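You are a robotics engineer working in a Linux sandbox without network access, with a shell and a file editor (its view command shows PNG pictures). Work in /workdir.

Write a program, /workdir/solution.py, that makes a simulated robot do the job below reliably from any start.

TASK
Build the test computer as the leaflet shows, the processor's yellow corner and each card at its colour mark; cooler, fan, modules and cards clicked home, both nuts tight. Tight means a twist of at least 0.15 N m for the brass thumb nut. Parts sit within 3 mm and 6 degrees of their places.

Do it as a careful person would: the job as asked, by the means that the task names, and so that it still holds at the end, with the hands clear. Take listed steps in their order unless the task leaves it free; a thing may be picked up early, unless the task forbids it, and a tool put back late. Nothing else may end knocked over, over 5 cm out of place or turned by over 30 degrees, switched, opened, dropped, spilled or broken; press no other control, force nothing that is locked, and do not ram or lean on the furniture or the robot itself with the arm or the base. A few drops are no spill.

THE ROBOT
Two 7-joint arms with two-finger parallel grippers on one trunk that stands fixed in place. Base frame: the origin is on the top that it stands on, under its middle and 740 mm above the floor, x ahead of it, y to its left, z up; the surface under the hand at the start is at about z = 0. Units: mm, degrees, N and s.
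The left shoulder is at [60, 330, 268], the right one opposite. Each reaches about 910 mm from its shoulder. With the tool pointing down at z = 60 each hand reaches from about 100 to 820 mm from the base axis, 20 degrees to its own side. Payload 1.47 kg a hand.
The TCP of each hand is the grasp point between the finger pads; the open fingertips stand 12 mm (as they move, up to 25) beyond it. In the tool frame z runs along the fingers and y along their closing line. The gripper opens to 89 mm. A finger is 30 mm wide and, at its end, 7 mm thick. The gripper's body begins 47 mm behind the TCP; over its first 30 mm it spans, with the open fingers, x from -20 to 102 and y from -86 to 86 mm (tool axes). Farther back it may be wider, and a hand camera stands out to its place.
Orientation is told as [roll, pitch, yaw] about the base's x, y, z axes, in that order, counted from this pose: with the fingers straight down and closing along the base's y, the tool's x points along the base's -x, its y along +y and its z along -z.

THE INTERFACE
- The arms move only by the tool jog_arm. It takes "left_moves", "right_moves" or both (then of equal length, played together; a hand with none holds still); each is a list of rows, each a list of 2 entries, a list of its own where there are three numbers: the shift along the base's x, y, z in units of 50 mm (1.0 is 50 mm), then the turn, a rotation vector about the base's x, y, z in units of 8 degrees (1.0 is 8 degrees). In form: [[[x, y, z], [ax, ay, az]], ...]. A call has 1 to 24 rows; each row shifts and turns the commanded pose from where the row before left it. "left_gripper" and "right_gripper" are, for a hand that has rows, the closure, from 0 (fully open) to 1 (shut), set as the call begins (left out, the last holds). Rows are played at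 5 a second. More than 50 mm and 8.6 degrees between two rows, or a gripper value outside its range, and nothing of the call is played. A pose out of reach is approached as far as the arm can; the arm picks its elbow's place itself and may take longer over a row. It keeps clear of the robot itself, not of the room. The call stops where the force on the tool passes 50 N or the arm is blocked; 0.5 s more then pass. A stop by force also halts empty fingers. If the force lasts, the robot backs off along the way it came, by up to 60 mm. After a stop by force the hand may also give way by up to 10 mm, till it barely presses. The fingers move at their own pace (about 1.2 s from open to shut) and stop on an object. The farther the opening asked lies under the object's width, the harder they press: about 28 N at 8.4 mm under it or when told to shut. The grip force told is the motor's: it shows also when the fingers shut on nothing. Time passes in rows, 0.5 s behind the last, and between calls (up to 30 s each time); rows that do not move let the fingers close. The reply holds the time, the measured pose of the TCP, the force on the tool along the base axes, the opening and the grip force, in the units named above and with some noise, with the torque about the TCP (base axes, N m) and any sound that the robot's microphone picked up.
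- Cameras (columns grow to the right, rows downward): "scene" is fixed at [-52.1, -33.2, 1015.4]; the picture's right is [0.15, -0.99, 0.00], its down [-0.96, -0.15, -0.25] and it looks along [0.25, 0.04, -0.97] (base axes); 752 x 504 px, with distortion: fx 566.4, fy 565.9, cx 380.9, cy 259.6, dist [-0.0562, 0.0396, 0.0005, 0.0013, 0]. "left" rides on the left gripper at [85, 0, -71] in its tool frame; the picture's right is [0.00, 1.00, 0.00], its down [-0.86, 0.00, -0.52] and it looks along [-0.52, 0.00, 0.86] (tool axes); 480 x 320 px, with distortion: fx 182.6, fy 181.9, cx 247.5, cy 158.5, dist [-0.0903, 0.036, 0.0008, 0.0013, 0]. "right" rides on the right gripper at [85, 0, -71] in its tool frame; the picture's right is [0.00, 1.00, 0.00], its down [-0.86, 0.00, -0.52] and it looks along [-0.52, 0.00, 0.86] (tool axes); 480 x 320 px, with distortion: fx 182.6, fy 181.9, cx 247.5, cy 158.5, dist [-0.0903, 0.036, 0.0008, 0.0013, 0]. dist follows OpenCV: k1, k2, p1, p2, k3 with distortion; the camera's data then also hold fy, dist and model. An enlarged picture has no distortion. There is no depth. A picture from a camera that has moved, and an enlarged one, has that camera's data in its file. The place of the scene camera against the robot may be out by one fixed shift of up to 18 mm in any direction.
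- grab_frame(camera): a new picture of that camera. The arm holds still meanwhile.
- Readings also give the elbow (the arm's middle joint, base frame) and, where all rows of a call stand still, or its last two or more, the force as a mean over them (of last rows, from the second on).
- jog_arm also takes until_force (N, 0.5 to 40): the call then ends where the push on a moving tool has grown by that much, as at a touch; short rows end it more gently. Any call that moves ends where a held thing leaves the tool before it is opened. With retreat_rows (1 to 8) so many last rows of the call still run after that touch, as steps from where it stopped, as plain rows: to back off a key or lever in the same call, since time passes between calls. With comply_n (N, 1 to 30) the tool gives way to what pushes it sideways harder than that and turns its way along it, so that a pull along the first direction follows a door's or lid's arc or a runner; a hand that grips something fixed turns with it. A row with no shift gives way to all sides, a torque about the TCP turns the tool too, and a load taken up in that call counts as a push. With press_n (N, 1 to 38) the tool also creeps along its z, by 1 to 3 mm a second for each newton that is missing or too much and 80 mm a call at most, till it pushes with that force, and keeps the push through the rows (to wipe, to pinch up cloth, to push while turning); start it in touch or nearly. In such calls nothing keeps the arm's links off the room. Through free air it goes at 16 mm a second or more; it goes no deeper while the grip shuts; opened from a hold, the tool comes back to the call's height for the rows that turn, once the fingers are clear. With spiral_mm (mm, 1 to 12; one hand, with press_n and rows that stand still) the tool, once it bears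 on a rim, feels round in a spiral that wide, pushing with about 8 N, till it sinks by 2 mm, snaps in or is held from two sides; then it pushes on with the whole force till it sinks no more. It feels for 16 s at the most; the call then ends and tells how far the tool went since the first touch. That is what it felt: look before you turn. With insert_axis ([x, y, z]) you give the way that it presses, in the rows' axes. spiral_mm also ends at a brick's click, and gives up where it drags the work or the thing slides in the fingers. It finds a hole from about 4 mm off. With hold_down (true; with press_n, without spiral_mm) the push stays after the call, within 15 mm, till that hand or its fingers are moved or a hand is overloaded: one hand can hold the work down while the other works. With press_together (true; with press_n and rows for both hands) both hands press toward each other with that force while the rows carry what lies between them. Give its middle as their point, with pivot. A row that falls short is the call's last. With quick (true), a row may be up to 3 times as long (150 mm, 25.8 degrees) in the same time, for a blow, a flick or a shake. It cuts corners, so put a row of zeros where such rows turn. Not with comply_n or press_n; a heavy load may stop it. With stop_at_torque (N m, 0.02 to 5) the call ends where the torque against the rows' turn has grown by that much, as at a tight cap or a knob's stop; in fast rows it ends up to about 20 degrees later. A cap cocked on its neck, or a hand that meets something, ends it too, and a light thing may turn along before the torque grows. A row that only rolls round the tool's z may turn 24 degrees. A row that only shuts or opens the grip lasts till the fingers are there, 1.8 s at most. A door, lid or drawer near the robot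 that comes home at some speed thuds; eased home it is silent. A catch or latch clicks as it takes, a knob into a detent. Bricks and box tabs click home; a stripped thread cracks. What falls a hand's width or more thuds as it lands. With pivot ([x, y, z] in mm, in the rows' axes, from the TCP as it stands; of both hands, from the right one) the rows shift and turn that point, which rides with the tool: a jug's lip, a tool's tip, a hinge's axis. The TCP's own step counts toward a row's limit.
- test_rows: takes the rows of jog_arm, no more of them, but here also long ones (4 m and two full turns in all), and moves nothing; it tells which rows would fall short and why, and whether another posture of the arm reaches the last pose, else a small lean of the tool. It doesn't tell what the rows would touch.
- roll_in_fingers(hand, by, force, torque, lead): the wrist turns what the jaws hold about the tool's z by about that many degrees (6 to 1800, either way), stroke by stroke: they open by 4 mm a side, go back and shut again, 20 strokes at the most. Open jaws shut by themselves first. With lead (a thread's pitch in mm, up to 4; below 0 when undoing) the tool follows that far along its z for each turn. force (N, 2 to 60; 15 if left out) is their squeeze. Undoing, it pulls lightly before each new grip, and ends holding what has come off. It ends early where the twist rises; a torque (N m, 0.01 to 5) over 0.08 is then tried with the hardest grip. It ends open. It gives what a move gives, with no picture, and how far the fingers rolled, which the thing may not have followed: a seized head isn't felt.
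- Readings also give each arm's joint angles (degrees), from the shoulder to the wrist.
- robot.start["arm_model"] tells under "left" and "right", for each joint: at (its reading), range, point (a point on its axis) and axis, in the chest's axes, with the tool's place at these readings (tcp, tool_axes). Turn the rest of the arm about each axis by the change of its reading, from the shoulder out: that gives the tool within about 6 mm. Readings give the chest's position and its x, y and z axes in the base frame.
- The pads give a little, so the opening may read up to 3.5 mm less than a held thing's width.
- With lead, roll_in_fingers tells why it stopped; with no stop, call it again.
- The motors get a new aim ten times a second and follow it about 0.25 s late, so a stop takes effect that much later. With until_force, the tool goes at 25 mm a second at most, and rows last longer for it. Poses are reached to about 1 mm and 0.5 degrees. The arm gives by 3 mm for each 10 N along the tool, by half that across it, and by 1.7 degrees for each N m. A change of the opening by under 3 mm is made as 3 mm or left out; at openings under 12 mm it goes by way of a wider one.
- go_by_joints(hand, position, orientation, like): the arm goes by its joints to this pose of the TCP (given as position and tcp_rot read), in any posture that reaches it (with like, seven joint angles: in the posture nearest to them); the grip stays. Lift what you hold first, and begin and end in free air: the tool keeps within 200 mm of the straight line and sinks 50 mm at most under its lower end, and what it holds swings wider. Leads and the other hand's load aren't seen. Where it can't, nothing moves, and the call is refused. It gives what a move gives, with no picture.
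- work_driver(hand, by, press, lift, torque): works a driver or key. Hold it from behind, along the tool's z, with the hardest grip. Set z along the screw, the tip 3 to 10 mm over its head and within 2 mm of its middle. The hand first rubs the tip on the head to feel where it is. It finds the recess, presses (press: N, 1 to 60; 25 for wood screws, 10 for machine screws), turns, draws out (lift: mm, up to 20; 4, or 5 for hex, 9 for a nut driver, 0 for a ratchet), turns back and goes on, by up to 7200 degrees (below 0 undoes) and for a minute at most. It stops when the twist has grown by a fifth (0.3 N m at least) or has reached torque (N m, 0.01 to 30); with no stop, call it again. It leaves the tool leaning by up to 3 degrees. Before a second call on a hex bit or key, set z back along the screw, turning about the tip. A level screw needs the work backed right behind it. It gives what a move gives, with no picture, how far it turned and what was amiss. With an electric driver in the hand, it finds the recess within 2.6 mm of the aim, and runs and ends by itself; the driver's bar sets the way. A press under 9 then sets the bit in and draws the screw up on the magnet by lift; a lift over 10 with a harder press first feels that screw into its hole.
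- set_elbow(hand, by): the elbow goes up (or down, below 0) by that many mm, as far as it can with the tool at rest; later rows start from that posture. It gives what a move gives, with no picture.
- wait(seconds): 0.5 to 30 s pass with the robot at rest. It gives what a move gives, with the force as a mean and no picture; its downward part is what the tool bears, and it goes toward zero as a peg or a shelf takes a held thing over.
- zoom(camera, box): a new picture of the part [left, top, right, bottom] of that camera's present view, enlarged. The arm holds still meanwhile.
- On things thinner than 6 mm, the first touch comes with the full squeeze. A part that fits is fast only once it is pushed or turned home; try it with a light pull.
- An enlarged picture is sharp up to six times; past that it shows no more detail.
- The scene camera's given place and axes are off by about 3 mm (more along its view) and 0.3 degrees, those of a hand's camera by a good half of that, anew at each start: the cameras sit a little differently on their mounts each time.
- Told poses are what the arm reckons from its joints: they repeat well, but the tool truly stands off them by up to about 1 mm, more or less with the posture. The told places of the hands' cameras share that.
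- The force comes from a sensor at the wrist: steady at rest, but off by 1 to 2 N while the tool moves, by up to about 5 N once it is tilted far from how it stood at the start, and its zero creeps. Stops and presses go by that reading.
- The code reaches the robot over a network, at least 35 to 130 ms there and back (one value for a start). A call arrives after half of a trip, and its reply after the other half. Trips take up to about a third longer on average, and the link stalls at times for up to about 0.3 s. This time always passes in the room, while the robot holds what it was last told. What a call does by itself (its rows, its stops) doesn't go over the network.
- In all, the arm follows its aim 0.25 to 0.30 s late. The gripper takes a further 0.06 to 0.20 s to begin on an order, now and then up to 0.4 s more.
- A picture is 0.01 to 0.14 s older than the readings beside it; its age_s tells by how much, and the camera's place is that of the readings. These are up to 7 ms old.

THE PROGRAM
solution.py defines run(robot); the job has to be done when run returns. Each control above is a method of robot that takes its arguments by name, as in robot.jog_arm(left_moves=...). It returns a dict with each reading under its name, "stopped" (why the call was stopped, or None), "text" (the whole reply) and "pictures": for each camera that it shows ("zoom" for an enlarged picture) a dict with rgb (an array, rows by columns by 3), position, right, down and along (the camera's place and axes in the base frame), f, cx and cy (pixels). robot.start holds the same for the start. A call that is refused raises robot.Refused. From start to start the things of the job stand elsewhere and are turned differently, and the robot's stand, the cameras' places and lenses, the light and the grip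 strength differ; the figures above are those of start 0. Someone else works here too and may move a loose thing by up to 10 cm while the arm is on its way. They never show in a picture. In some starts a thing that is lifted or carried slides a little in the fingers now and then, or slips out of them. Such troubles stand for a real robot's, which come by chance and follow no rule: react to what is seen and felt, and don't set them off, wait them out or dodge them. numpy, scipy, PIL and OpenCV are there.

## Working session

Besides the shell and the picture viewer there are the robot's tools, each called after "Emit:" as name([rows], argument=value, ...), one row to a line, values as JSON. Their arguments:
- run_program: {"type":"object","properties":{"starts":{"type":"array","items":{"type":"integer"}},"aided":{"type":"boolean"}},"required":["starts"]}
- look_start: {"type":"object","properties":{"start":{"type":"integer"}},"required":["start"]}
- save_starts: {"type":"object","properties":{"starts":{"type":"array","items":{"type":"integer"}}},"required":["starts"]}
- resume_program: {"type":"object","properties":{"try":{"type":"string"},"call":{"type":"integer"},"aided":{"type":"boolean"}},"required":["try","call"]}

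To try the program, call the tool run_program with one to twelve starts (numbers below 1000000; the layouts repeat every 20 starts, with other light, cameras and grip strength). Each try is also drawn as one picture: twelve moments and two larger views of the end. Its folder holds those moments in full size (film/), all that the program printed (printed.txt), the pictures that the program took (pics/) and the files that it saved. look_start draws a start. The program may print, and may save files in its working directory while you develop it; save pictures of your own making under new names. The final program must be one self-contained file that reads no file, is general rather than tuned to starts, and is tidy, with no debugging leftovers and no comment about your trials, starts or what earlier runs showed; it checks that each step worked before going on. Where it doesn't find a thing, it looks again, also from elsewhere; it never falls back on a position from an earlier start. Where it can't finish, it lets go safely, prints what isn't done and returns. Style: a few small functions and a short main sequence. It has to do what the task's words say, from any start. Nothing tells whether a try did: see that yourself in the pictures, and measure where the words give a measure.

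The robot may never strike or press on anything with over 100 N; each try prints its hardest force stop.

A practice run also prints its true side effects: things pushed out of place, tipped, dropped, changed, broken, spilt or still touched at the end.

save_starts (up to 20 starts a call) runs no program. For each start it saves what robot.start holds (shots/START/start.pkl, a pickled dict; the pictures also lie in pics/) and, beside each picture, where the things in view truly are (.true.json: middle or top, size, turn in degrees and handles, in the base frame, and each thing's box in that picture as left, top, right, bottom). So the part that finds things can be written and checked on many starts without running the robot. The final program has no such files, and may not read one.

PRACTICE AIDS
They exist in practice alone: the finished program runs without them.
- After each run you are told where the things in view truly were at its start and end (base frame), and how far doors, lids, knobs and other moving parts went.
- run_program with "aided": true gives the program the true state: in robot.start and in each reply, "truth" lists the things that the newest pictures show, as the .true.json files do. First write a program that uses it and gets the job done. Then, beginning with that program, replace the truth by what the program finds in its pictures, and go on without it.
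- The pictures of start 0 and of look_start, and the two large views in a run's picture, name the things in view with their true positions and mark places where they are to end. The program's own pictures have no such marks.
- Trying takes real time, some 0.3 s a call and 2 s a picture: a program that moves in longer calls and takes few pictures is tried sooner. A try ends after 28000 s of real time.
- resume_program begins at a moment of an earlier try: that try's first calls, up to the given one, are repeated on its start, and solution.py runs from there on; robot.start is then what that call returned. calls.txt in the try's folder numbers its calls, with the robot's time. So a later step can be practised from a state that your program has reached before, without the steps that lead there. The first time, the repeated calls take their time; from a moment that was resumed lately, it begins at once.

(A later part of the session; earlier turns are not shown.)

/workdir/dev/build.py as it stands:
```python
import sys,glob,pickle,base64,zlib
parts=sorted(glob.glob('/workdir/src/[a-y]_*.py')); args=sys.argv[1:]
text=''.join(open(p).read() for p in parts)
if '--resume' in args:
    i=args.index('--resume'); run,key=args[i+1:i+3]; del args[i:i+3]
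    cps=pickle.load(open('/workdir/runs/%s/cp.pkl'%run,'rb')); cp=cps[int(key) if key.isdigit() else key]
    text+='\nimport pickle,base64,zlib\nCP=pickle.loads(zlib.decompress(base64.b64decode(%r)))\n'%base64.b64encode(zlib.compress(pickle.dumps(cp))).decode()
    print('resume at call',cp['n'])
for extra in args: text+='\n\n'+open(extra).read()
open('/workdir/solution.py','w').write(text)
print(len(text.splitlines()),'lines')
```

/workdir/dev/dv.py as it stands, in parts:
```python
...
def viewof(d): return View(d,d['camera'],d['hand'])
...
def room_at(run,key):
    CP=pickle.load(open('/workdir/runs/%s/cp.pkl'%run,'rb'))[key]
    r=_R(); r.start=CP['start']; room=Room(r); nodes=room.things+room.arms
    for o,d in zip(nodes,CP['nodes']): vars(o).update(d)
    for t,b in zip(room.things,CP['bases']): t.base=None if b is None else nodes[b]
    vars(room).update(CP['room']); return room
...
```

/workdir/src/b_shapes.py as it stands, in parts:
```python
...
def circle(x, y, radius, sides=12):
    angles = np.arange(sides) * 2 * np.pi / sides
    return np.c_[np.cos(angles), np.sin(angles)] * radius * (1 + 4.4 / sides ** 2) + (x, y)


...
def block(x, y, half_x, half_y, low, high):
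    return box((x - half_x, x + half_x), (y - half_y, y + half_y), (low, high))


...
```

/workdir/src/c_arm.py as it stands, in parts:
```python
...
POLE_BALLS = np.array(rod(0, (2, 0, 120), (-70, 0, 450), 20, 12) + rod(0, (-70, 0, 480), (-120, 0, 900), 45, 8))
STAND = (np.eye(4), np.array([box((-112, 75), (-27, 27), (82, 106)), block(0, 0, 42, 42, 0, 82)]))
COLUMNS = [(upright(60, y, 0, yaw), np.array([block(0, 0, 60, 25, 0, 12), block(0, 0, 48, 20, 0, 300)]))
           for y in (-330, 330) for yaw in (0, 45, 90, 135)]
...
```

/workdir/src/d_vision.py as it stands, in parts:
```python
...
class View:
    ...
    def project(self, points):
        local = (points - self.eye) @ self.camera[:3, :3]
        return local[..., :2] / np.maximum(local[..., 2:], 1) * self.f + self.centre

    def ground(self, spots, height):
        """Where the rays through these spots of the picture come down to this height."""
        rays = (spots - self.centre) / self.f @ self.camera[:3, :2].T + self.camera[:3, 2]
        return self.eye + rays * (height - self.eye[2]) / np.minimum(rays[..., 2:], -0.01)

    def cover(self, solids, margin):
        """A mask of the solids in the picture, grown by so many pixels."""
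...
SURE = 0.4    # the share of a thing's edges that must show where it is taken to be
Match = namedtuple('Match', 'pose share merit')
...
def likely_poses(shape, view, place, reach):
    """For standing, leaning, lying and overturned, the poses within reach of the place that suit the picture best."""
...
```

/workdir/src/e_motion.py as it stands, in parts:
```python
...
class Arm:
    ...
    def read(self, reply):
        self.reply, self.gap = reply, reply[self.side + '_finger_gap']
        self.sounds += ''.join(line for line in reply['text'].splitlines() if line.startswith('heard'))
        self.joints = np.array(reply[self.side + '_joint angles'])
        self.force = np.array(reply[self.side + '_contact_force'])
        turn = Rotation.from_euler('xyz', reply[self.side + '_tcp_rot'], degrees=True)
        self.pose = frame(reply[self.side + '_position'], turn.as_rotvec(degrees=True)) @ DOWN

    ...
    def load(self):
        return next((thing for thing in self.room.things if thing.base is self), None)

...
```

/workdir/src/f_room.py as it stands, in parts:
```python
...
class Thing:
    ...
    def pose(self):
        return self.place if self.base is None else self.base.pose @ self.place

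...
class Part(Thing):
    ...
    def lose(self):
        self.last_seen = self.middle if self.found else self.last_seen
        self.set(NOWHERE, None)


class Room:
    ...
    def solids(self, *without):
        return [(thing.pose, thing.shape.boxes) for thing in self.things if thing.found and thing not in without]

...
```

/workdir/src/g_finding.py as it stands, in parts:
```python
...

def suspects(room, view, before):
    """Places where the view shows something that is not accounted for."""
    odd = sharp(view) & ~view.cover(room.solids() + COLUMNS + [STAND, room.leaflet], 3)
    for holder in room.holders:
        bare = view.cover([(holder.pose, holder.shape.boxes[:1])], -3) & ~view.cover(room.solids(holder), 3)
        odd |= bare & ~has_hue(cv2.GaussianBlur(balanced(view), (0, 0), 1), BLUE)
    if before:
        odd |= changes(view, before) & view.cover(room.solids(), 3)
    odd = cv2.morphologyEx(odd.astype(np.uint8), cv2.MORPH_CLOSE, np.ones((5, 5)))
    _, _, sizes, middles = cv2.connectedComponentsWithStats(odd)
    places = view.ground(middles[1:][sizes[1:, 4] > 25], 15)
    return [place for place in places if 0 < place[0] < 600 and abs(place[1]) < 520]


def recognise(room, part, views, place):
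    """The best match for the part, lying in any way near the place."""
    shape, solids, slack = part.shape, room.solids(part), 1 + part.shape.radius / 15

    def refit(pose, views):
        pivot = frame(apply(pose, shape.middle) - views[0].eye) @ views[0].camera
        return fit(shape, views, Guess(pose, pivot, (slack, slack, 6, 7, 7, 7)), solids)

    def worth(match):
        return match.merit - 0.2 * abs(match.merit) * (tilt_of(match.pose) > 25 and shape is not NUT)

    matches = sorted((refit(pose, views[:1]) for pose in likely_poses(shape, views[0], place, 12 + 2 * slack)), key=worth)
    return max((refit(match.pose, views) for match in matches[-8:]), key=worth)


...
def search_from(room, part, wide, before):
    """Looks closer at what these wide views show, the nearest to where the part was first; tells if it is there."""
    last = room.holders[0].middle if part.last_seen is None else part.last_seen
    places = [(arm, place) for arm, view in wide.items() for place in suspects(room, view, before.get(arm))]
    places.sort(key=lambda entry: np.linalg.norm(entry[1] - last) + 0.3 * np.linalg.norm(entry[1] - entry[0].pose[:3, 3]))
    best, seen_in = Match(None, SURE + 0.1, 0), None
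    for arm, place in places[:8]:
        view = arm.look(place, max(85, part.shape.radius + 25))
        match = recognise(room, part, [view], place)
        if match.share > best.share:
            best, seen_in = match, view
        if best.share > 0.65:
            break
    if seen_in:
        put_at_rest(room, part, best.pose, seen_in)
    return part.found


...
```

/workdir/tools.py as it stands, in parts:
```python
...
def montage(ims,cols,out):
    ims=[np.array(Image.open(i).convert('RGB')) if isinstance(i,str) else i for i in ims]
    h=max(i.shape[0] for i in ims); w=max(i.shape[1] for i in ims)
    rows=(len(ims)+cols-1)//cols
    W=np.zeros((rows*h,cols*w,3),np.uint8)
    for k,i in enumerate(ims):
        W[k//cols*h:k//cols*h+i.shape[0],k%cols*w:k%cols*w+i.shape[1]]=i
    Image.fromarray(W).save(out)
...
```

Emit:
run_program(starts=[100,104], aided=true)

```text
start 100: the program ran to its end; ended at 43 s after 33 calls; force stops 0; side effects: none; picture: runs/034_start100/film.png
truly, at the start (base frame, mm): test computer chassis middle [233.0, 53.0, 59.0], turned 180.0 degrees; processor middle [225.0, -195.0, 22.0], turned -90.0 degrees; clamp bar middle [264.0, 233.0, 23.0], turned -8.0 degrees; processor cooler middle [152.0, -102.0, 23.0], turned 177.0 degrees; cooler fan middle [266.0, -109.0, 6.0], turned 81.0 degrees; regulator module middle [293.0, -320.0, 33.0], turned -90.0 degrees; memory module middle [170.0, -220.0, 28.0], turned -90.0 degrees; memory module middle [138.0, -220.0, 28.0], turned -90.0 degrees; video card middle [283.0, 368.0, 52.0], turned -98.0 degrees; sound card middle [277.0, 324.0, 52.0], turned -98.0 degrees; modem card middle [271.0, 279.0, 52.0], turned -98.0 degrees; brass thumb nut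 middle [262.0, -365.0, 10.0], turned 131.0 degrees; brass thumb nut middle [203.0, -327.0, 18.0], turned 90.0 degrees; computer leaflet middle [520.0, 29.0, 133.0], turned -90.0 degrees; chip holder middle [235.0, -255.0, 14.0], turned -90.0 degrees; card holder middle [276.0, 302.0, 14.0], turned -98.0 degrees
truly, at the end (base frame, mm): test computer chassis middle [233.0, 53.0, 59.0], turned 180.0 degrees; processor middle [225.0, -195.0, 22.0], turned -90.0 degrees; clamp bar middle [264.0, 233.0, 23.0], turned -8.0 degrees; processor cooler middle [152.0, -102.0, 23.0], turned 177.0 degrees; cooler fan middle [266.0, -109.0, 6.0], turned 81.0 degrees; regulator module middle [293.0, -320.0, 33.0], turned -90.0 degrees; memory module middle [170.0, -220.0, 28.0], turned -90.0 degrees; memory module middle [138.0, -220.0, 28.0], turned -90.0 degrees; video card middle [283.0, 368.0, 52.0], turned -98.0 degrees; sound card middle [277.0, 324.0, 52.0], turned -98.0 degrees; modem card middle [271.0, 279.0, 52.0], turned -98.0 degrees; brass thumb nut middle [262.0, -365.0, 10.0], turned 131.0 degrees; brass thumb nut middle [203.0, -327.0, 18.0], turned 90.0 degrees
                                                                                                                                                                                                                                                                                                                                                                                                                                                                                                                                                                                                                                                                                                                                                                                                                                                                                                                                                                                                                                                                                                                                                                                                                                                     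                                                                                                                                                                                                                                                                                                                                                                                                                                                                                                                                                                                                                                                                                                                                                                                                                                                                                                                                                                                                                                                                                                                                                                                                                                                                                                                                             .

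start 104: the program ran to its end; ended at 32 s after 29 calls; force stops 0; side effects: none; picture: runs/034_start104/film.png
truly, at the start (base frame, mm): test computer chassis middle [232.0, 54.0, 59.0], turned -171.0 degrees; processor middle [319.0, -198.0, 22.0], turned -90.0 degrees; clamp bar middle [367.0, 224.0, 23.0], turned 2.0 degrees; processor cooler middle [400.0, -144.0, 28.0], turned -78.0 degrees; cooler fan middle [320.0, -270.0, 20.0], turned -90.0 degrees; regulator module middle [388.0, -323.0, 33.0], turned -90.0 degrees; memory module middle [264.0, -223.0, 28.0], turned -90.0 degrees; memory module middle [232.0, -223.0, 28.0], turned -90.0 degrees; video card middle [363.0, 361.0, 52.0], turned -88.0 degrees; sound card middle [365.0, 316.0, 52.0], turned -88.0 degrees; modem card middle [366.0, 271.0, 52.0], turned -88.0 degrees; brass thumb nut middle [206.0, -325.0, 11.0], turned -93.0 degrees; brass thumb nut middle [298.0, -330.0, 18.0], turned 90.0 degrees; chip holder middle [330.0, -258.0, 14.0], turned -90.0 degrees; computer leaflet middle [627.0, 48.0, 133.0], turned -88.0 degrees; card holder middle [368.0, 294.0, 14.0], turned -88.0 degrees
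truly, at the end (base frame, mm): test computer chassis middle [232.0, 54.0, 59.0], turned -171.0 degrees; processor middle [319.0, -198.0, 22.0], turned -90.0 degrees; clamp bar middle [367.0, 224.0, 23.0], turned 2.0 degrees; processor cooler middle [400.0, -144.0, 28.0], turned -78.0 degrees; cooler fan middle [320.0, -270.0, 20.0], turned -90.0 degrees; regulator module middle [388.0, -323.0, 33.0], turned -90.0 degrees; memory module middle [264.0, -223.0, 28.0], turned -90.0 degrees; memory module middle [232.0, -223.0, 28.0], turned -90.0 degrees; video card middle [363.0, 361.0, 52.0], turned -88.0 degrees; sound card middle [365.0, 316.0, 52.0], turned -88.0 degrees; modem card middle [366.0, 271.0, 52.0], turned -88.0 degrees; brass thumb nut middle [206.0, -325.0, 11.0], turned -93.0 degrees; brass thumb nut middle [298.0, -330.0, 18.0], turned 90.0 degrees
                                                                                                                                                                                                                                                                                                                                                                                                                                                                                                                                                                                                                                                                                                                                                                                                                                                                                                                                                                                                                                                                                                                                                                                                                                                                                                                                                                                                                                                                                                                                                                             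                                                                                                                                                                                                                                                                                                                                                                                                                                                                                                                                                                                                                                                                                                                                                                                                                                                                                                                                                                                                                     .
```

```bash
cd /workdir && for d in runs/034*; do echo $d; grep -v "go_\|^ *\.*$" $d/printed.txt | cut -c1-170; done
```

```text
runs/034_start100
  fit#0 FINGERS 0.99 [-0.54  0.84 -1.64  0.   -0.   -0.  ]
  fit#1 FINGERS 0.73 [ 1.56 -0.16 -2.48 -0.   -0.    0.  ]
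calib [np.True_, np.True_]
  fit#2 ? 0.20 [-3.39  3.2  -0.01  0.   -0.   -0.31]
  fit#3 ? 0.21 [-8.56 -5.03  0.    0.   -0.    0.72]
  fit#4 ? 0.83 [ 4.36 -3.64 -0.01  0.    0.01 -0.43]
  fit#5 ? 0.16 [4.73 0.04 0.   0.   0.   0.88]
  fit#6 CHASSIS 0.76 [-0.65 -0.56 -0.   -0.   -0.    0.22]
  fit#7 CHASSIS 0.77 [-0.06 -0.05 -0.01  0.   -0.    0.03]
  fit#8 ? 0.34 [-3.08 -5.37 -0.01  0.    0.    2.78]
  fit#9 ? 0.32 [ -4.76 -11.18   0.     0.    -0.     2.76]
  fit#10 ? 0.49 [ 3.38  0.37 -0.01 -0.   -0.    2.78]
  fit#11 ? 0.22 [ 8.35  0.15 -0.01 -0.    0.    1.48]
  fit#12 ? 0.28 [ 4.7   5.06 -0.    0.   -0.    3.3 ]
  fit#13 ? 0.26 [ 0.95 -6.87 -0.    0.    0.    3.81]
  fit#14 ? 0.35 [-5.28 -8.45 -0.    0.    0.    4.1 ]
  fit#15 ? 0.25 [-3.98 -0.48  0.    0.    0.    2.08]
  fit#16 CHIP_HOLDER 0.62 [-0.4  -0.63 -0.02 -0.   -0.    0.22]
  fit#17 CHIP_HOLDER 0.62 [-0.01 -0.02 -0.03 -0.   -0.    0.01]
  fit#18 ? 0.29 [ 4.31 -1.12  0.   -0.   -0.    2.67]
  fit#19 ? 0.29 [ 3.73 -4.77 -0.    0.   -0.    2.33]
  fit#20 ? 0.30 [-1.98 -0.35  0.    0.    0.    0.86]
  fit#21 ? 0.32 [-2.81 -4.7  -0.01 -0.    0.    2.46]
  fit#22 ? 0.46 [ 2.92  4.4  -0.   -0.    0.   -1.  ]
  fit#23 ? 0.25 [ 5.06  4.06  0.01 -0.   -0.   -1.44]
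  fit#24 ? 0.56 [-0.2  -1.67 -0.    0.    0.01 -1.39]
  fit#25 ? 0.29 [ 0.12  5.79 -0.    0.   -0.   -1.23]
  fit#26 CARD_HOLDER 0.70 [-0.26  0.92 -0.03  0.   -0.   -0.19]
  fit#27 CARD_HOLDER 0.71 [-0.01  0.02 -0.03  0.   -0.   -0.01]
  fit#28 CHASSIS 0.68 [-3.01  2.53 -0.03  0.   -0.   -0.1 ]
  fit#29 CHASSIS 0.78 [ 0.    0.15 -0.02 -0.01 -0.    0.06]
  fit#30 PROCESSOR 0.97 [ 0.12 -0.6  -0.   -0.01 -0.   -0.05]
  fit#31 COOLER 0.15 [ 0.16  3.34  0.01  0.   -0.   -0.09]
  fit#32 COOLER 0.13 [ 0.79 -1.92  0.02  0.01  0.01 -0.02]
  fit#33 FAN 0.07 [ 0.06  2.08  0.    0.   -0.    0.08]
  fit#34 FAN 0.19 [-9.79 -4.55  0.08  0.02 -0.01  0.4 ]
  fit#35 REGULATOR 0.89 [ 0.2  -0.11  0.   -0.   -3.34  0.15]
  fit#36 MEMORY 0.78 [-2.28  0.91 -0.04  0.   -1.72  0.09]
  fit#37 MEMORY 0.76 [-1.96  0.89 -0.05  0.01 -2.48  0.2 ]
  fit#38 CARD 0.67 [ 0.17 -0.47  0.    0.01  3.49 -0.18]
  fit#39 CARD 0.58 [ 0.08  1.12 -0.01 -0.02  1.92  0.08]
  fit#40 CARD 0.78 [-0.03  1.42 -0.   -0.04  2.14  0.05]
  fit#41 BAR 0.69 [-0.11  0.29 -0.    0.    0.    0.09]
  fit#42 COOLER 0.65 [0 0 0 0 0 0] rec at [ 355. -263.   15.] -> [ 361.66 -270.92   14.97] tilt 81 yaw -100 merit 44 5s
  fit#43 FAN 0.52 [0 0 0 0 0 0] rec at [ 202. -328.   15.] -> [ 199.78 -327.83   15.13] tilt 38 yaw 1 merit 10 3s
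  fit#44 FAN 0.47 [0 0 0 0 0 0] rec at [ 267. -370.   15.] -> [ 281.65 -364.02   14.88] tilt 104 yaw 22 merit 4 3s
  fit#45 FAN 0.91 [0 0 0 0 0 0] rec at [ 355. -199.   15.] -> [ 348.57 -205.39   12.78] tilt 98 yaw -89 merit 27 3s
  fit#46 NUT 0.90 [0 0 0 0 0 0] rec at [ 202. -328.   15.] -> [ 201.71 -327.95   11.24] tilt 3 yaw 53 merit 30 5s
  fit#47 NUT 0.87 [0 0 0 0 0 0] rec at [ 267. -370.   15.] -> [ 263.63 -365.81   13.7 ] tilt 46 yaw -37 merit 41 5s
  checkpoint 0 call 32
CMP chassis [-2.1  0.  -0. ] dyaw -0.2 tilt 0/0
CMP chip holder [ 0.8 -1.  -0.1] dyaw 0.0 tilt 0/0
CMP card holder [-1.9 -0.7 -0.1] dyaw 0.4 tilt 0/0
CMP cooler [ 211.1 -170.6    3.8] dyaw 83.4 tilt 81/0
CMP fan [ 84.2 -99.3  17.8] dyaw -170.5 tilt 98/0
CMP nut [ 1.4 -1.2 -0.3] dyaw -68.6 tilt 3/0
CMP nut [ 0.6 -0.9  0.4] dyaw -32.2 tilt 46/44
CMP leaflet -96.0 0/0 {0: 0, 2: 1, 1: 2}
real 52.44075846672058                                                                                                                                                    
runs/034_start104
  fit#0 FINGERS 0.97 [-0.34 -0.24  2.38  0.    0.   -0.  ]
  fit#1 FINGERS 0.90 [-1.38  0.64  2.13  0.   -0.   -0.  ]
calib [np.True_, np.True_]
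  fit#2 ? 0.21 [ 1.31 -0.57 -0.   -0.   -0.    0.32]
  fit#3 ? 0.20 [ 7.39 -7.57 -0.01  0.    0.    0.27]
  fit#4 ? 0.93 [-0.1   0.41 -0.    0.    0.    0.29]
  fit#5 ? 0.27 [-10.24   0.1   -0.01   0.    -0.     1.13]
  fit#6 CHASSIS 0.81 [-0.47 -0.97 -0.   -0.01  0.    0.15]
  fit#7 CHASSIS 0.81 [-0.01 -0.02 -0.01 -0.01  0.    0.  ]
  fit#8 ? 0.36 [-1.26 -5.74 -0.01  0.    0.    0.88]
  fit#9 ? 0.27 [-0.29  1.14 -0.    0.    0.   -0.18]
  fit#10 ? 0.56 [ 1.42  0.02 -0.02  0.   -0.    0.41]
  fit#11 ? 0.33 [9.57 1.86 0.   0.   0.   0.23]
  fit#12 ? 0.40 [ 2.46  3.76  0.    0.   -0.   -1.1 ]
  fit#13 ? 0.30 [ 1.08  4.23 -0.    0.   -0.   -1.12]
  fit#14 ? 0.39 [-2.24  3.58 -0.    0.    0.   -0.99]
  fit#15 ? 0.30 [-1.09 -2.22  0.    0.    0.   -1.22]
  fit#16 CHIP_HOLDER 0.66 [-0.23 -0.43 -0.03 -0.    0.    0.07]
  fit#17 CHIP_HOLDER 0.66 [-0.   -0.01 -0.03 -0.    0.    0.  ]
  fit#18 ? 0.45 [ 2.55 -2.46 -0.01 -0.    0.   -1.3 ]
  fit#19 ? 0.25 [-2.81  2.42 -0.    0.    0.   -1.14]
  fit#20 ? 0.66 [-1.65 -2.04 -0.01  0.    0.   -1.07]
  fit#21 ? 0.29 [-0.66  6.51 -0.    0.   -0.   -1.14]
  fit#22 ? 0.25 [ 2.35  3.46 -0.    0.   -0.    0.18]
  fit#23 ? 0.32 [-1.21 -7.95 -0.01  0.    0.    0.27]
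  fit#24 ? 0.30 [-14.27  -3.44  -0.01   0.    -0.     0.22]
  fit#25 ? 0.31 [ 1.29  7.24 -0.01  0.   -0.    0.27]
  fit#26 CARD_HOLDER 0.88 [-0.31  0.21 -0.02  0.   -0.01 -0.12]
  fit#27 CARD_HOLDER 0.88 [-0.01  0.16 -0.02  0.   -0.01  0.  ]
  fit#28 CHASSIS 0.67 [ 0.38 -0.3  -0.02  0.    0.    0.14]
  fit#29 CHASSIS 0.82 [ 0.02  0.03 -0.01  0.01 -0.   -0.  ]
  fit#30 PROCESSOR 0.94 [ 0.32 -0.43 -0.01  0.   -0.01  0.36]
  fit#31 COOLER 0.26 [ 0.58  0.07 -0.01  0.    0.01  1.44]
  fit#32 COOLER 0.21 [-3.24 -0.63  0.    0.01  0.02  0.84]
  fit#33 FAN 0.67 [ 0.19 -0.47  0.01  0.    0.01  0.13]
  fit#34 REGULATOR 0.94 [-0.11  0.    0.   -0.   -0.17 -0.08]
  fit#35 MEMORY 0.92 [-0.5   0.24 -0.02  0.01 -2.01  0.  ]
  fit#36 MEMORY 0.94 [-0.69  0.35 -0.03  0.02 -2.06 -0.02]
  fit#37 CARD 0.79 [ 0.7   0.36  0.   -0.    2.13 -0.58]
  fit#38 CARD 0.77 [ 0.87  0.31 -0.01  0.    1.83  0.13]
  fit#39 CARD 0.83 [ 0.84  0.28 -0.01 -0.01  1.95  0.1 ]
  fit#40 BAR 0.75 [-0.06 -0.23 -0.    0.01 -0.    0.  ]
  fit#41 COOLER 0.67 [0 0 0 0 0 0] rec at [ 408. -176.   15.] -> [ 399.95 -151.79   19.92] tilt 8 yaw -71 merit 47 6s
  fit#42 NUT 0.98 [0 0 0 0 0 0] rec at [ 297. -330.   15.] -> [ 295.2  -330.2    10.59] tilt 3 yaw 27 merit 31 5s
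  fit#43 NUT 0.74 [0 0 0 0 0 0] rec at [ 443. -264.   15.] -> [ 439.8  -275.03   14.39] tilt 91 yaw -87 merit 23 5s
  checkpoint 0 call 28
CMP chassis [-2.8 -1.3 -0. ] dyaw 0.4 tilt 0/0
CMP chip holder [-2.2  0.1 -0.1] dyaw 0.5 tilt 0/0
CMP card holder [-2.4 -0.1 -0. ] dyaw -0.2 tilt 0/0
CMP cooler [  0.4 -10.8   0.4] dyaw 7.4 tilt 8/15
CMP nut [-1.1 -0.5 -0.4] dyaw -79.4 tilt 3/0
CMP nut [141.7  54.1   2.6] dyaw 90.3 tilt 91/0
CMP leaflet -101.0 2/2 {0: 0, 2: 1, 1: 2}
real 37.638893842697144                                                                                                                                                   
```

```bash
cd /workdir && cat > dev/g1.py <<'E'
from dv import *
import inspect as _i
ims=[]
def masks(room,view,before=None):
    src=_i.getsource(suspects) if False else None
for run in sys.argv[1:]:
    room=room_at(run,0); cp=pickle.load(open('runs/%s/cp.pkl'%run,'rb'))
    for p in room.parts:
        if p.base is None: p.lose()
    for side,d in cp['wide'][0].items():
        v=viewof(d); im=d['rgb'].copy(); odd=unexplained(room,v,None)
        im[odd>0]=(255,0,255)
        for p in suspects(room,v,None): cv2.circle(im,tuple(int(x) for x in v.project(p)),14,(255,255,0),1)
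        ims.append(im)
montage(ims,4 if len(ims)>6 else 2,'v/a.png')
E
python3 - <<'E'
p='/workdir/src/g_finding.py'; s=open(p).read()
s=s.replace('''def suspects(room, view, before):
    """Places where the view shows something that is not accounted for."""
''','''def unexplained(room, view, before):
    """Where the view shows something that is not accounted for."""
''')
s=s.replace('''    odd = cv2.morphologyEx(odd.astype(np.uint8), cv2.MORPH_CLOSE, np.ones((5, 5)))
    _, _, sizes, middles = cv2.connectedComponentsWithStats(odd)
''','''    return cv2.morphologyEx(odd.astype(np.uint8), cv2.MORPH_CLOSE, np.ones((5, 5)))


def suspects(room, view, before):
    _, _, sizes, middles = cv2.connectedComponentsWithStats(unexplained(room, view, before))
''')
open(p,'w').write(s)
E
sed -i 's/^import inspect as _i//; /^def masks/,/^    src=/d' dev/g1.py; python3 dev/g1.py 034_start100 034_start104
```

```text
(no output)
```

View /workdir/v/a.png

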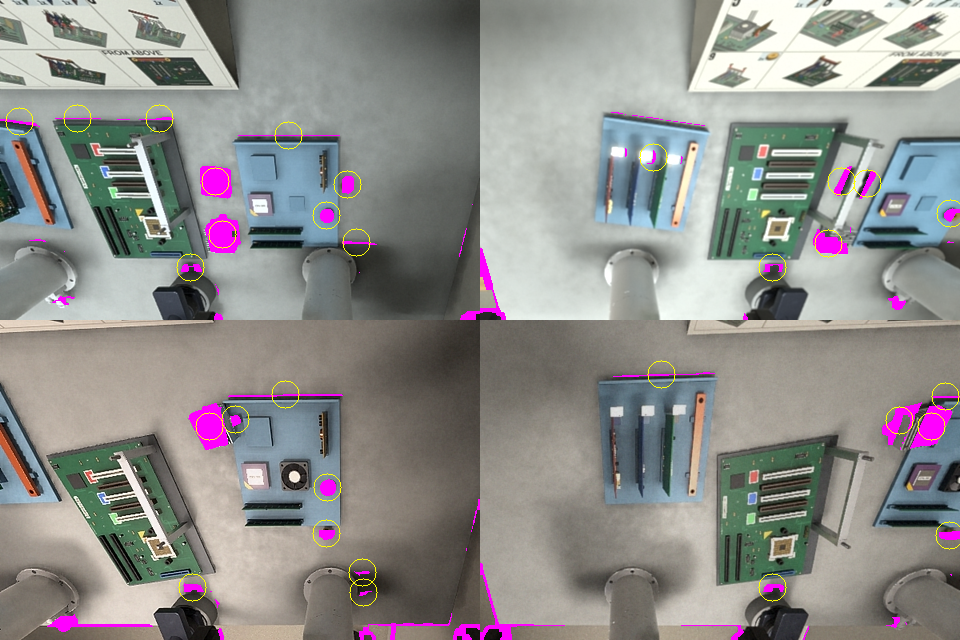

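```bash
cd /workdir && python3 - <<'E'
p='/workdir/src/g_finding.py'; s=open(p).read()
s=s.replace('''    return cv2.morphologyEx(odd.astype(np.uint8), cv2.MORPH_CLOSE, np.ones((5, 5)))


def suspects(room, view, before):
    _, _, sizes, middles = cv2.connectedComponentsWithStats(unexplained(room, view, before))
    places = view.ground(middles[1:][sizes[1:, 4] > 25], 15)
    return [place for place in places if 0 < place[0] < 600 and abs(place[1]) < 520]
''','''    filled = cv2.morphologyEx(odd.astype(np.uint8), cv2.MORPH_CLOSE, np.ones((5, 5)))
    return cv2.morphologyEx(filled, cv2.MORPH_OPEN, np.ones((5, 5)))


def suspects(room, view, before):
    """The places and radii of the things in the view that are not accounted for."""
    blobs = cv2.dilate(unexplained(room, view, before), np.ones((7, 7)))
    for contour in cv2.findContours(blobs, cv2.RETR_EXTERNAL, cv2.CHAIN_APPROX_SIMPLE)[0]:
        middle, radius = cv2.minEnclosingCircle(view.ground(contour[:, 0], 15)[:, :2].astype(np.float32))
        if 0 < middle[0] < 600 and abs(middle[1]) < 520:
            yield np.r_[middle, 15], radius - 6
''')
s=s.replace("~view.cover(room.solids(holder), 3)","~view.cover(room.solids(holder), 5)")
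s=s.replace("room.solids() + COLUMNS + [STAND, room.leaflet], 3)","room.solids() + COLUMNS + [STAND, room.leaflet], 3)")
s=s.replace('''    places = [(arm, place) for arm, view in wide.items() for place in suspects(room, view, before.get(arm))]
    places.sort(key=lambda entry: np.linalg.norm(entry[1] - last) + 0.3 * np.linalg.norm(entry[1] - entry[0].pose[:3, 3]))
    best, seen_in = Match(None, SURE + 0.1, 0), None
    for arm, place in places[:8]:
''','''    places = [(np.linalg.norm(place - last) / 2 + np.linalg.norm(place - view.eye)
               + 300 * abs(np.log(radius / part.shape.radius)), arm, place)
              for arm, view in wide.items() for place, radius in suspects(room, view, before.get(arm))]
    best, seen_in = Match(None, SURE + 0.1, 0), None
    for _, arm, place in sorted(places, key=lambda entry: entry[0])[:8]:
''')
s=s.replace("likely_poses(shape, views[0], place, 12 + 2 * slack)","likely_poses(shape, views[0], place, 5 + 7 * slack)")
open(p,'w').write(s)
p='/workdir/src/c_arm.py'; s=open(p).read()
s=s.replace("block(0, 0, 42, 42, 0, 82)]))","block(0, 0, 42, 42, 0, 82),\n                              block(0, 0, 62, 35, 0, 10)]))")
open(p,'w').write(s)
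E
sed -i 's/for p in suspects(room,v,None): cv2.circle(im,tuple(int(x) for x in v.project(p)),14/for p,r in suspects(room,v,None): cv2.circle(im,tuple(int(x) for x in v.project(p)),int(r*.55)+5/' dev/g1.py; python3 dev/g1.py 034_start100 034_start104; python3 dev/build.py dev/log.py dev/x6.py
```

```text
1277 lines
```

Emit:
run_program(starts=[100,101,102,103,104,105,106,107,108,109])

```text
start 100: the program ran to its end; ended at 45 s after 31 calls; force stops 0; side effects: none; picture: runs/035_start100/film.png
truly, at the start (base frame, mm): test computer chassis middle [233.0, 53.0, 59.0], turned 180.0 degrees; processor middle [225.0, -195.0, 22.0], turned -90.0 degrees; clamp bar middle [264.0, 233.0, 23.0], turned -8.0 degrees; processor cooler middle [152.0, -102.0, 23.0], turned 177.0 degrees; cooler fan middle [266.0, -109.0, 6.0], turned 81.0 degrees; regulator module middle [293.0, -320.0, 33.0], turned -90.0 degrees; memory module middle [170.0, -220.0, 28.0], turned -90.0 degrees; memory module middle [138.0, -220.0, 28.0], turned -90.0 degrees; video card middle [283.0, 368.0, 52.0], turned -98.0 degrees; sound card middle [277.0, 324.0, 52.0], turned -98.0 degrees; modem card middle [271.0, 279.0, 52.0], turned -98.0 degrees; brass thumb nut middle [262.0, -365.0, 10.0], turned 131.0 degrees; brass thumb nut middle [203.0, -327.0, 18.0], turned 90.0 degrees; computer leaflet middle [520.0, 29.0, 133.0], turned -90.0 degrees; chip holder middle [235.0, -255.0, 14.0], turned -90.0 degrees; card holder middle [276.0, 302.0, 14.0], turned -98.0 degrees
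truly, at the end (base frame, mm): test computer chassis middle [233.0, 53.0, 59.0], turned 180.0 degrees; processor middle [225.0, -195.0, 22.0], turned -90.0 degrees; clamp bar middle [264.0, 233.0, 23.0], turned -8.0 degrees; processor cooler middle [152.0, -102.0, 23.0], turned 177.0 degrees; cooler fan middle [266.0, -109.0, 6.0], turned 81.0 degrees; regulator module middle [293.0, -320.0, 33.0], turned -90.0 degrees; memory module middle [170.0, -220.0, 28.0], turned -90.0 degrees; memory module middle [138.0, -220.0, 28.0], turned -90.0 degrees; video card middle [283.0, 368.0, 52.0], turned -98.0 degrees; sound card middle [277.0, 324.0, 52.0], turned -98.0 degrees; modem card middle [271.0, 279.0, 52.0], turned -98.0 degrees; brass thumb nut middle [262.0, -365.0, 10.0], turned 131.0 degrees; brass thumb nut middle [203.0, -327.0, 18.0], turned 90.0 degrees
                                                                                                                                                                                                                                                                                                                                                                                                                                                                                                                                                                                                                                                                                                                                                                                                                                                                                                                                                                                                                                                                                                                                                                                                                                                                                                                                                                                                                                                                                                                                                                               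                                                                                                                                                                                                                                                                                                                                                                                                                                                                                                                                                                                                                                                                                                                                                                                                                                                                                                                                                                                                                   .

start 101: the program ran to its end; ended at 40 s after 29 calls; force stops 0; side effects: none; picture: runs/035_start101/film.png
truly, at the start (base frame, mm): test computer chassis middle [226.0, 115.0, 59.0], turned 2.0 degrees; processor middle [275.0, -145.0, 22.0], turned -90.0 degrees; clamp bar middle [241.0, 287.0, 23.0], turned -11.0 degrees; processor cooler middle [347.0, -160.0, 35.0], turned -90.0 degrees; cooler fan middle [266.0, -64.0, 6.0], turned -158.0 degrees; regulator module middle [343.0, -270.0, 33.0], turned -90.0 degrees; memory module middle [220.0, -170.0, 28.0], turned -90.0 degrees; memory module middle [188.0, -170.0, 28.0], turned -90.0 degrees; video card middle [267.0, 422.0, 52.0], turned -101.0 degrees; sound card middle [259.0, 377.0, 52.0], turned -101.0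 degrees; modem card middle [251.0, 333.0, 52.0], turned -101.0 degrees; brass thumb nut middle [302.0, -312.0, 10.0], turned 16.0 degrees; brass thumb nut middle [253.0, -277.0, 18.0], turned 90.0 degrees; computer leaflet middle [566.0, 62.0, 133.0], turned -87.0 degrees; chip holder middle [285.0, -205.0, 14.0], turned -90.0 degrees; card holder middle [257.0, 355.0, 14.0], turned -101.0 degrees
truly, at the end (base frame, mm): test computer chassis middle [226.0, 115.0, 59.0], turned 2.0 degrees; processor middle [275.0, -145.0, 22.0], turned -90.0 degrees; clamp bar middle [241.0, 287.0, 23.0], turned -11.0 degrees; processor cooler middle [347.0, -160.0, 35.0], turned -90.0 degrees; cooler fan middle [266.0, -64.0, 6.0], turned -158.0 degrees; regulator module middle [343.0, -270.0, 33.0], turned -90.0 degrees; memory module middle [220.0, -170.0, 28.0], turned -90.0 degrees; memory module middle [188.0, -170.0, 28.0], turned -90.0 degrees; video card middle [267.0, 422.0, 52.0], turned -101.0 degrees; sound card middle [259.0, 377.0, 52.0], turned -101.0 degrees; modem card middle [251.0, 333.0, 52.0], turned -101.0 degrees; brass thumb nut middle [302.0, -312.0, 10.0], turned 16.0 degrees; brass thumb nut middle [253.0, -277.0, 18.0], turned 90.0 degrees
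                                                                                                                                                                                                                                                                                                                                                                                                                                                                                                                                                                                                                                                                                                                                                                                                                                                                                                                                                                                                                                                                                                                                                                                                                                                                                                                                                                                                                                                                                                                                                                                                                                                                                                                                                                                                                                                                                                                                                                                                                                                                                                                                                                                                                                                                                                                                                                                                                                                                                                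                                                                                                  .

start 102: the program ran to its end; ended at 41 s after 29 calls; force stops 0; side effects: none; picture: runs/035_start102/film.png
truly, at the start (base frame, mm): test computer chassis middle [333.0, 66.0, 59.0], turned -179.0 degrees; processor middle [324.0, -219.0, 22.0], turned -91.0 degrees; clamp bar middle [347.0, 232.0, 23.0], turned -10.0 degrees; processor cooler middle [312.0, -102.0, 23.0], turned -22.0 degrees; cooler fan middle [323.0, -291.0, 20.0], turned -91.0 degrees; regulator module middle [390.0, -345.0, 33.0], turned -91.0 degrees; memory module middle [268.0, -243.0, 28.0], turned -91.0 degrees; memory module middle [236.0, -243.0, 28.0], turned -91.0 degrees; video card middle [371.0, 366.0, 52.0], turned -100.0 degrees; sound card middle [363.0, 322.0, 52.0], turned -100.0 degrees; modem card middle [355.0, 278.0, 52.0], turned -100.0 degrees; brass thumb nut middle [244.0, -350.0, 18.0], turned 89.0 degrees; brass thumb nut middle [300.0, -351.0, 18.0], turned 89.0 degrees; chip holder middle [333.0, -279.0, 14.0], turned -91.0 degrees; computer leaflet middle [629.0, -109.0, 133.0], turned -88.0 degrees; card holder middle [362.0, 300.0, 14.0], turned -100.0 degrees
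truly, at the end (base frame, mm): test computer chassis middle [333.0, 66.0, 59.0], turned -179.0 degrees; processor middle [324.0, -219.0, 22.0], turned -91.0 degrees; clamp bar middle [347.0, 232.0, 23.0], turned -10.0 degrees; processor cooler middle [312.0, -102.0, 23.0], turned -22.0 degrees; cooler fan middle [323.0, -291.0, 20.0], turned -91.0 degrees; regulator module middle [390.0, -345.0, 33.0], turned -91.0 degrees; memory module middle [268.0, -243.0, 28.0], turned -91.0 degrees; memory module middle [236.0, -243.0, 28.0], turned -91.0 degrees; video card middle [371.0, 366.0, 52.0], turned -100.0 degrees; sound card middle [363.0, 322.0, 52.0], turned -100.0 degrees; modem card middle [355.0, 278.0, 52.0], turned -100.0 degrees; brass thumb nut middle [244.0, -350.0, 18.0], turned 89.0 degrees; brass thumb nut middle [300.0, -351.0, 18.0], turned 89.0 degrees
                                                                                                                                                                                                                                                                                                                                                                                                                                                                                                                                                                                                                                                                                                                                                                                                                                                                                                                                                                                                                                                                                                                                                                                                                                                                                                                                                                                                                                                                                                                                                                         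                                                                                                                                                                                                                                                                                                                                                                                                                                                                                                                                                                                                                                                                                                                                                                                                                                                                                                                                                                                                                         .

start 103: the program ran to its end; ended at 31 s after 27 calls; force stops 0; side effects: none; picture: runs/035_start103/film.png
truly, at the start (base frame, mm): test computer chassis middle [267.0, 17.0, 59.0], turned 156.0 degrees; processor middle [333.0, -198.0, 22.0], turned -87.0 degrees; clamp bar middle [325.0, 250.0, 23.0], turned -22.0 degrees; processor cooler middle [406.0, -210.0, 35.0], turned -87.0 degrees; cooler fan middle [336.0, -270.0, 20.0], turned -87.0 degrees; regulator module middle [407.0, -320.0, 33.0], turned -87.0 degrees; memory module middle [279.0, -226.0, 28.0], turned -87.0 degrees; memory module middle [247.0, -227.0, 28.0], turned -87.0 degrees; video card middle [375.0, 377.0, 52.0], turned -112.0 degrees; sound card middle [359.0, 335.0, 52.0], turned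 -112.0 degrees; modem card middle [342.0, 293.0, 52.0], turned -112.0 degrees; brass thumb nut middle [363.0, -362.0, 10.0], turned -175.0 degrees; brass thumb nut middle [296.0, -333.0, 18.0], turned -97.0 degrees; computer leaflet middle [610.0, 14.0, 133.0], turned -88.0 degrees; chip holder middle [346.0, -258.0, 14.0], turned -87.0 degrees; card holder middle [353.0, 314.0, 14.0], turned -112.0 degrees
truly, at the end (base frame, mm): test computer chassis middle [267.0, 17.0, 59.0], turned 156.0 degrees; processor middle [333.0, -198.0, 22.0], turned -87.0 degrees; clamp bar middle [325.0, 250.0, 23.0], turned -22.0 degrees; processor cooler middle [406.0, -210.0, 35.0], turned -87.0 degrees; cooler fan middle [336.0, -270.0, 20.0], turned -87.0 degrees; regulator module middle [407.0, -320.0, 33.0], turned -87.0 degrees; memory module middle [279.0, -226.0, 28.0], turned -87.0 degrees; memory module middle [247.0, -227.0, 28.0], turned -87.0 degrees; video card middle [375.0, 377.0, 52.0], turned -112.0 degrees; sound card middle [359.0, 335.0, 52.0], turned -112.0 degrees; modem card middle [342.0, 293.0, 52.0], turned -112.0 degrees; brass thumb nut middle [363.0, -362.0, 10.0], turned -175.0 degrees; brass thumb nut middle [296.0, -333.0, 18.0], turned -97.0 degrees
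                                                                                                                                                                                                                                                                                                                                                                                                                                                                                                                                                                                                                                                                                                                                                                                                                                                                                                                                                                                                                                                                                                                                                                                                                                                                                                                                                                                                                                                                                                                                                                                                                                                                                                                                                                                                                                                                                                                                                                                                                                                                                                                                                                                                                                                                                                                                                                                                                                                                                                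                                                                                                  .

start 104: the program ran to its end; ended at 46 s after 30 calls; force stops 0; side effects: none; picture: runs/035_start104/film.png
truly, at the start (base frame, mm): test computer chassis middle [232.0, 54.0, 59.0], turned -171.0 degrees; processor middle [319.0, -198.0, 22.0], turned -90.0 degrees; clamp bar middle [367.0, 224.0, 23.0], turned 2.0 degrees; processor cooler middle [400.0, -144.0, 28.0], turned -78.0 degrees; cooler fan middle [320.0, -270.0, 20.0], turned -90.0 degrees; regulator module middle [388.0, -323.0, 33.0], turned -90.0 degrees; memory module middle [264.0, -223.0, 28.0], turned -90.0 degrees; memory module middle [232.0, -223.0, 28.0], turned -90.0 degrees; video card middle [363.0, 361.0, 52.0], turned -88.0 degrees; sound card middle [365.0, 316.0, 52.0], turned -88.0 degrees; modem card middle [366.0, 271.0, 52.0], turned -88.0 degrees; brass thumb nut middle [206.0, -325.0, 11.0], turned -93.0 degrees; brass thumb nut middle [298.0, -330.0, 18.0], turned 90.0 degrees; chip holder middle [330.0, -258.0, 14.0], turned -90.0 degrees; computer leaflet middle [627.0, 48.0, 133.0], turned -88.0 degrees; card holder middle [368.0, 294.0, 14.0], turned -88.0 degrees
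truly, at the end (base frame, mm): test computer chassis middle [232.0, 54.0, 59.0], turned -171.0 degrees; processor middle [319.0, -198.0, 22.0], turned -90.0 degrees; clamp bar middle [367.0, 224.0, 23.0], turned 2.0 degrees; processor cooler middle [400.0, -144.0, 28.0], turned -78.0 degrees; cooler fan middle [320.0, -270.0, 20.0], turned -90.0 degrees; regulator module middle [388.0, -323.0, 33.0], turned -90.0 degrees; memory module middle [264.0, -223.0, 28.0], turned -90.0 degrees; memory module middle [232.0, -223.0, 28.0], turned -90.0 degrees; video card middle [363.0, 361.0, 52.0], turned -88.0 degrees; sound card middle [365.0, 316.0, 52.0], turned -88.0 degrees; modem card middle [366.0, 271.0, 52.0], turned -88.0 degrees; brass thumb nut middle [206.0, -325.0, 11.0], turned -93.0 degrees; brass thumb nut middle [298.0, -330.0, 18.0], turned 90.0 degrees
                                                                                                                                                                                                                                                                                                                                                                                                                                                                                                                                                                                                                                                                                                                                                                                                                                                                                                                                                                                                                                                                                                                                                                                                                                                                                                                                                                                                                                                                                                                                                                             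                                                                                                                                                                                                                                                                                                                                                                                                                                                                                                                                                                                                                                                                                                                                                                                                                                                                                                                                                                                                                     .

start 105: the program ran to its end; ended at 52 s after 30 calls; force stops 0; side effects: none; picture: runs/035_start105/film.png
truly, at the start (base frame, mm): test computer chassis middle [292.0, 73.0, 59.0], turned -88.0 degrees; processor middle [275.0, -145.0, 22.0], turned -90.0 degrees; clamp bar middle [313.0, 280.0, 23.0], turned -1.0 degrees; processor cooler middle [347.0, -160.0, 35.0], turned -90.0 degrees; cooler fan middle [275.0, -217.0, 20.0], turned -90.0 degrees; regulator module middle [343.0, -270.0, 33.0], turned -90.0 degrees; memory module middle [220.0, -170.0, 28.0], turned -90.0 degrees; memory module middle [188.0, -170.0, 28.0], turned -90.0 degrees; video card middle [315.0, 416.0, 52.0], turned -91.0 degrees; sound card middle [314.0, 371.0, 52.0], turned -91.0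 degrees; modem card middle [314.0, 326.0, 52.0], turned -91.0 degrees; brass thumb nut middle [253.0, -277.0, 18.0], turned 90.0 degrees; chip holder middle [285.0, -205.0, 14.0], turned -90.0 degrees; computer leaflet middle [572.0, 146.0, 133.0], turned -90.0 degrees; card holder middle [317.0, 350.0, 14.0], turned -91.0 degrees
truly, at the end (base frame, mm): test computer chassis middle [292.0, 73.0, 59.0], turned -88.0 degrees; processor middle [275.0, -145.0, 22.0], turned -90.0 degrees; clamp bar middle [313.0, 280.0, 23.0], turned -1.0 degrees; processor cooler middle [347.0, -160.0, 35.0], turned -90.0 degrees; cooler fan middle [275.0, -217.0, 20.0], turned -90.0 degrees; regulator module middle [343.0, -270.0, 33.0], turned -90.0 degrees; memory module middle [220.0, -170.0, 28.0], turned -90.0 degrees; memory module middle [188.0, -170.0, 28.0], turned -90.0 degrees; video card middle [315.0, 416.0, 52.0], turned -91.0 degrees; sound card middle [314.0, 371.0, 52.0], turned -91.0 degrees; modem card middle [314.0, 326.0, 52.0], turned -91.0 degrees; brass thumb nut middle [166.0, -312.0, 11.0], turned 140.0 degrees; brass thumb nut middle [253.0, -277.0, 18.0], turned 90.0 degrees
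                                                                                                                                                                                                                                                                                                                                                                                                                                                                                                                                                                                                                                                                                                                                                                                                                                                                                                                                                                                                                                                                                                                                                                                                                                                                                                                                                                                                                                                                                                                                                                                                                                                                                                                                                                                                                                                                                                                                                                                                                                                                                                                                                                                                                                                                                                                                                                                                                                                                                                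                                                                                                  .

start 106: the program ran to its end; ended at 32 s after 28 calls; force stops 0; side effects: none; picture: runs/035_start106/film.png
truly, at the start (base frame, mm): test computer chassis middle [206.0, 74.0, 59.0], turned -89.0 degrees; processor middle [279.0, -158.0, 22.0], turned -92.0 degrees; clamp bar middle [313.0, 276.0, 23.0], turned -3.0 degrees; processor cooler middle [350.0, -176.0, 35.0], turned -92.0 degrees; cooler fan middle [276.0, -230.0, 20.0], turned -92.0 degrees; regulator module middle [342.0, -286.0, 33.0], turned -92.0 degrees; memory module middle [222.0, -181.0, 28.0], turned -92.0 degrees; memory module middle [190.0, -180.0, 28.0], turned -92.0 degrees; video card middle [322.0, 413.0, 52.0], turned -93.0 degrees; sound card middle [319.0, 368.0, 52.0], turned -93.0 degrees; modem card middle [317.0, 323.0, 52.0], turned -93.0 degrees; brass thumb nut middle [196.0, -287.0, 18.0], turned 88.0 degrees; brass thumb nut middle [252.0, -289.0, 18.0], turned 88.0 degrees; computer leaflet middle [572.0, 55.0, 133.0], turned -93.0 degrees; chip holder middle [286.0, -218.0, 14.0], turned -92.0 degrees; card holder middle [321.0, 346.0, 14.0], turned -93.0 degrees
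truly, at the end (base frame, mm): test computer chassis middle [206.0, 74.0, 59.0], turned -89.0 degrees; processor middle [279.0, -158.0, 22.0], turned -92.0 degrees; clamp bar middle [313.0, 276.0, 23.0], turned -3.0 degrees; processor cooler middle [350.0, -176.0, 35.0], turned -92.0 degrees; cooler fan middle [276.0, -230.0, 20.0], turned -92.0 degrees; regulator module middle [342.0, -286.0, 33.0], turned -92.0 degrees; memory module middle [222.0, -181.0, 28.0], turned -92.0 degrees; memory module middle [190.0, -180.0, 28.0], turned -92.0 degrees; video card middle [322.0, 413.0, 52.0], turned -93.0 degrees; sound card middle [319.0, 368.0, 52.0], turned -93.0 degrees; modem card middle [317.0, 323.0, 52.0], turned -93.0 degrees; brass thumb nut middle [196.0, -287.0, 18.0], turned 88.0 degrees; brass thumb nut middle [252.0, -289.0, 18.0], turned 88.0 degrees
                                                                                                                                                                                                                                                                                                                                                                                                                                                                                                                                                                                                                                                                                                                                                                                                                                                                                                                                                                                                                                                                                                                                                                                                                                                                                                                                                                                                                                                                                                                                                                              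                                                                                                                                                                                                                                                                                                                                                                                                                                                                                                                                                                                                                                                                                                                                                                                                                                                                                                                                                                                                                    .

start 107: the program ran to its end; ended at 33 s after 27 calls; force stops 0; side effects: none; picture: runs/035_start107/film.png
truly, at the start (base frame, mm): test computer chassis middle [199.0, 128.0, 59.0], turned -179.0 degrees; processor middle [281.0, -102.0, 22.0], turned -87.0 degrees; clamp bar middle [244.0, 320.0, 23.0], turned -4.0 degrees; processor cooler middle [354.0, -113.0, 35.0], turned -87.0 degrees; cooler fan middle [285.0, -174.0, 20.0], turned -87.0 degrees; regulator module middle [356.0, -223.0, 33.0], turned -87.0 degrees; memory module middle [227.0, -129.0, 28.0], turned -87.0 degrees; memory module middle [195.0, -131.0, 28.0], turned -87.0 degrees; video card middle [255.0, 457.0, 52.0], turned -94.0 degrees; sound card middle [251.0, 412.0, 52.0], turned -94.0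 degrees; modem card middle [248.0, 367.0, 52.0], turned -94.0 degrees; brass thumb nut middle [210.0, -237.0, 18.0], turned 93.0 degrees; brass thumb nut middle [274.0, -247.0, 18.0], turned 36.0 degrees; chip holder middle [294.0, -161.0, 14.0], turned -87.0 degrees; computer leaflet middle [566.0, 136.0, 133.0], turned -87.0 degrees; card holder middle [252.0, 390.0, 14.0], turned -94.0 degrees
truly, at the end (base frame, mm): test computer chassis middle [199.0, 128.0, 59.0], turned -179.0 degrees; processor middle [281.0, -102.0, 22.0], turned -87.0 degrees; clamp bar middle [244.0, 320.0, 23.0], turned -4.0 degrees; processor cooler middle [354.0, -113.0, 35.0], turned -87.0 degrees; cooler fan middle [285.0, -174.0, 20.0], turned -87.0 degrees; regulator module middle [356.0, -223.0, 33.0], turned -87.0 degrees; memory module middle [227.0, -129.0, 28.0], turned -87.0 degrees; memory module middle [195.0, -131.0, 28.0], turned -87.0 degrees; video card middle [255.0, 457.0, 52.0], turned -94.0 degrees; sound card middle [251.0, 412.0, 52.0], turned -94.0 degrees; modem card middle [248.0, 367.0, 52.0], turned -94.0 degrees; brass thumb nut middle [210.0, -237.0, 18.0], turned 93.0 degrees; brass thumb nut middle [274.0, -247.0, 18.0], turned 36.0 degrees
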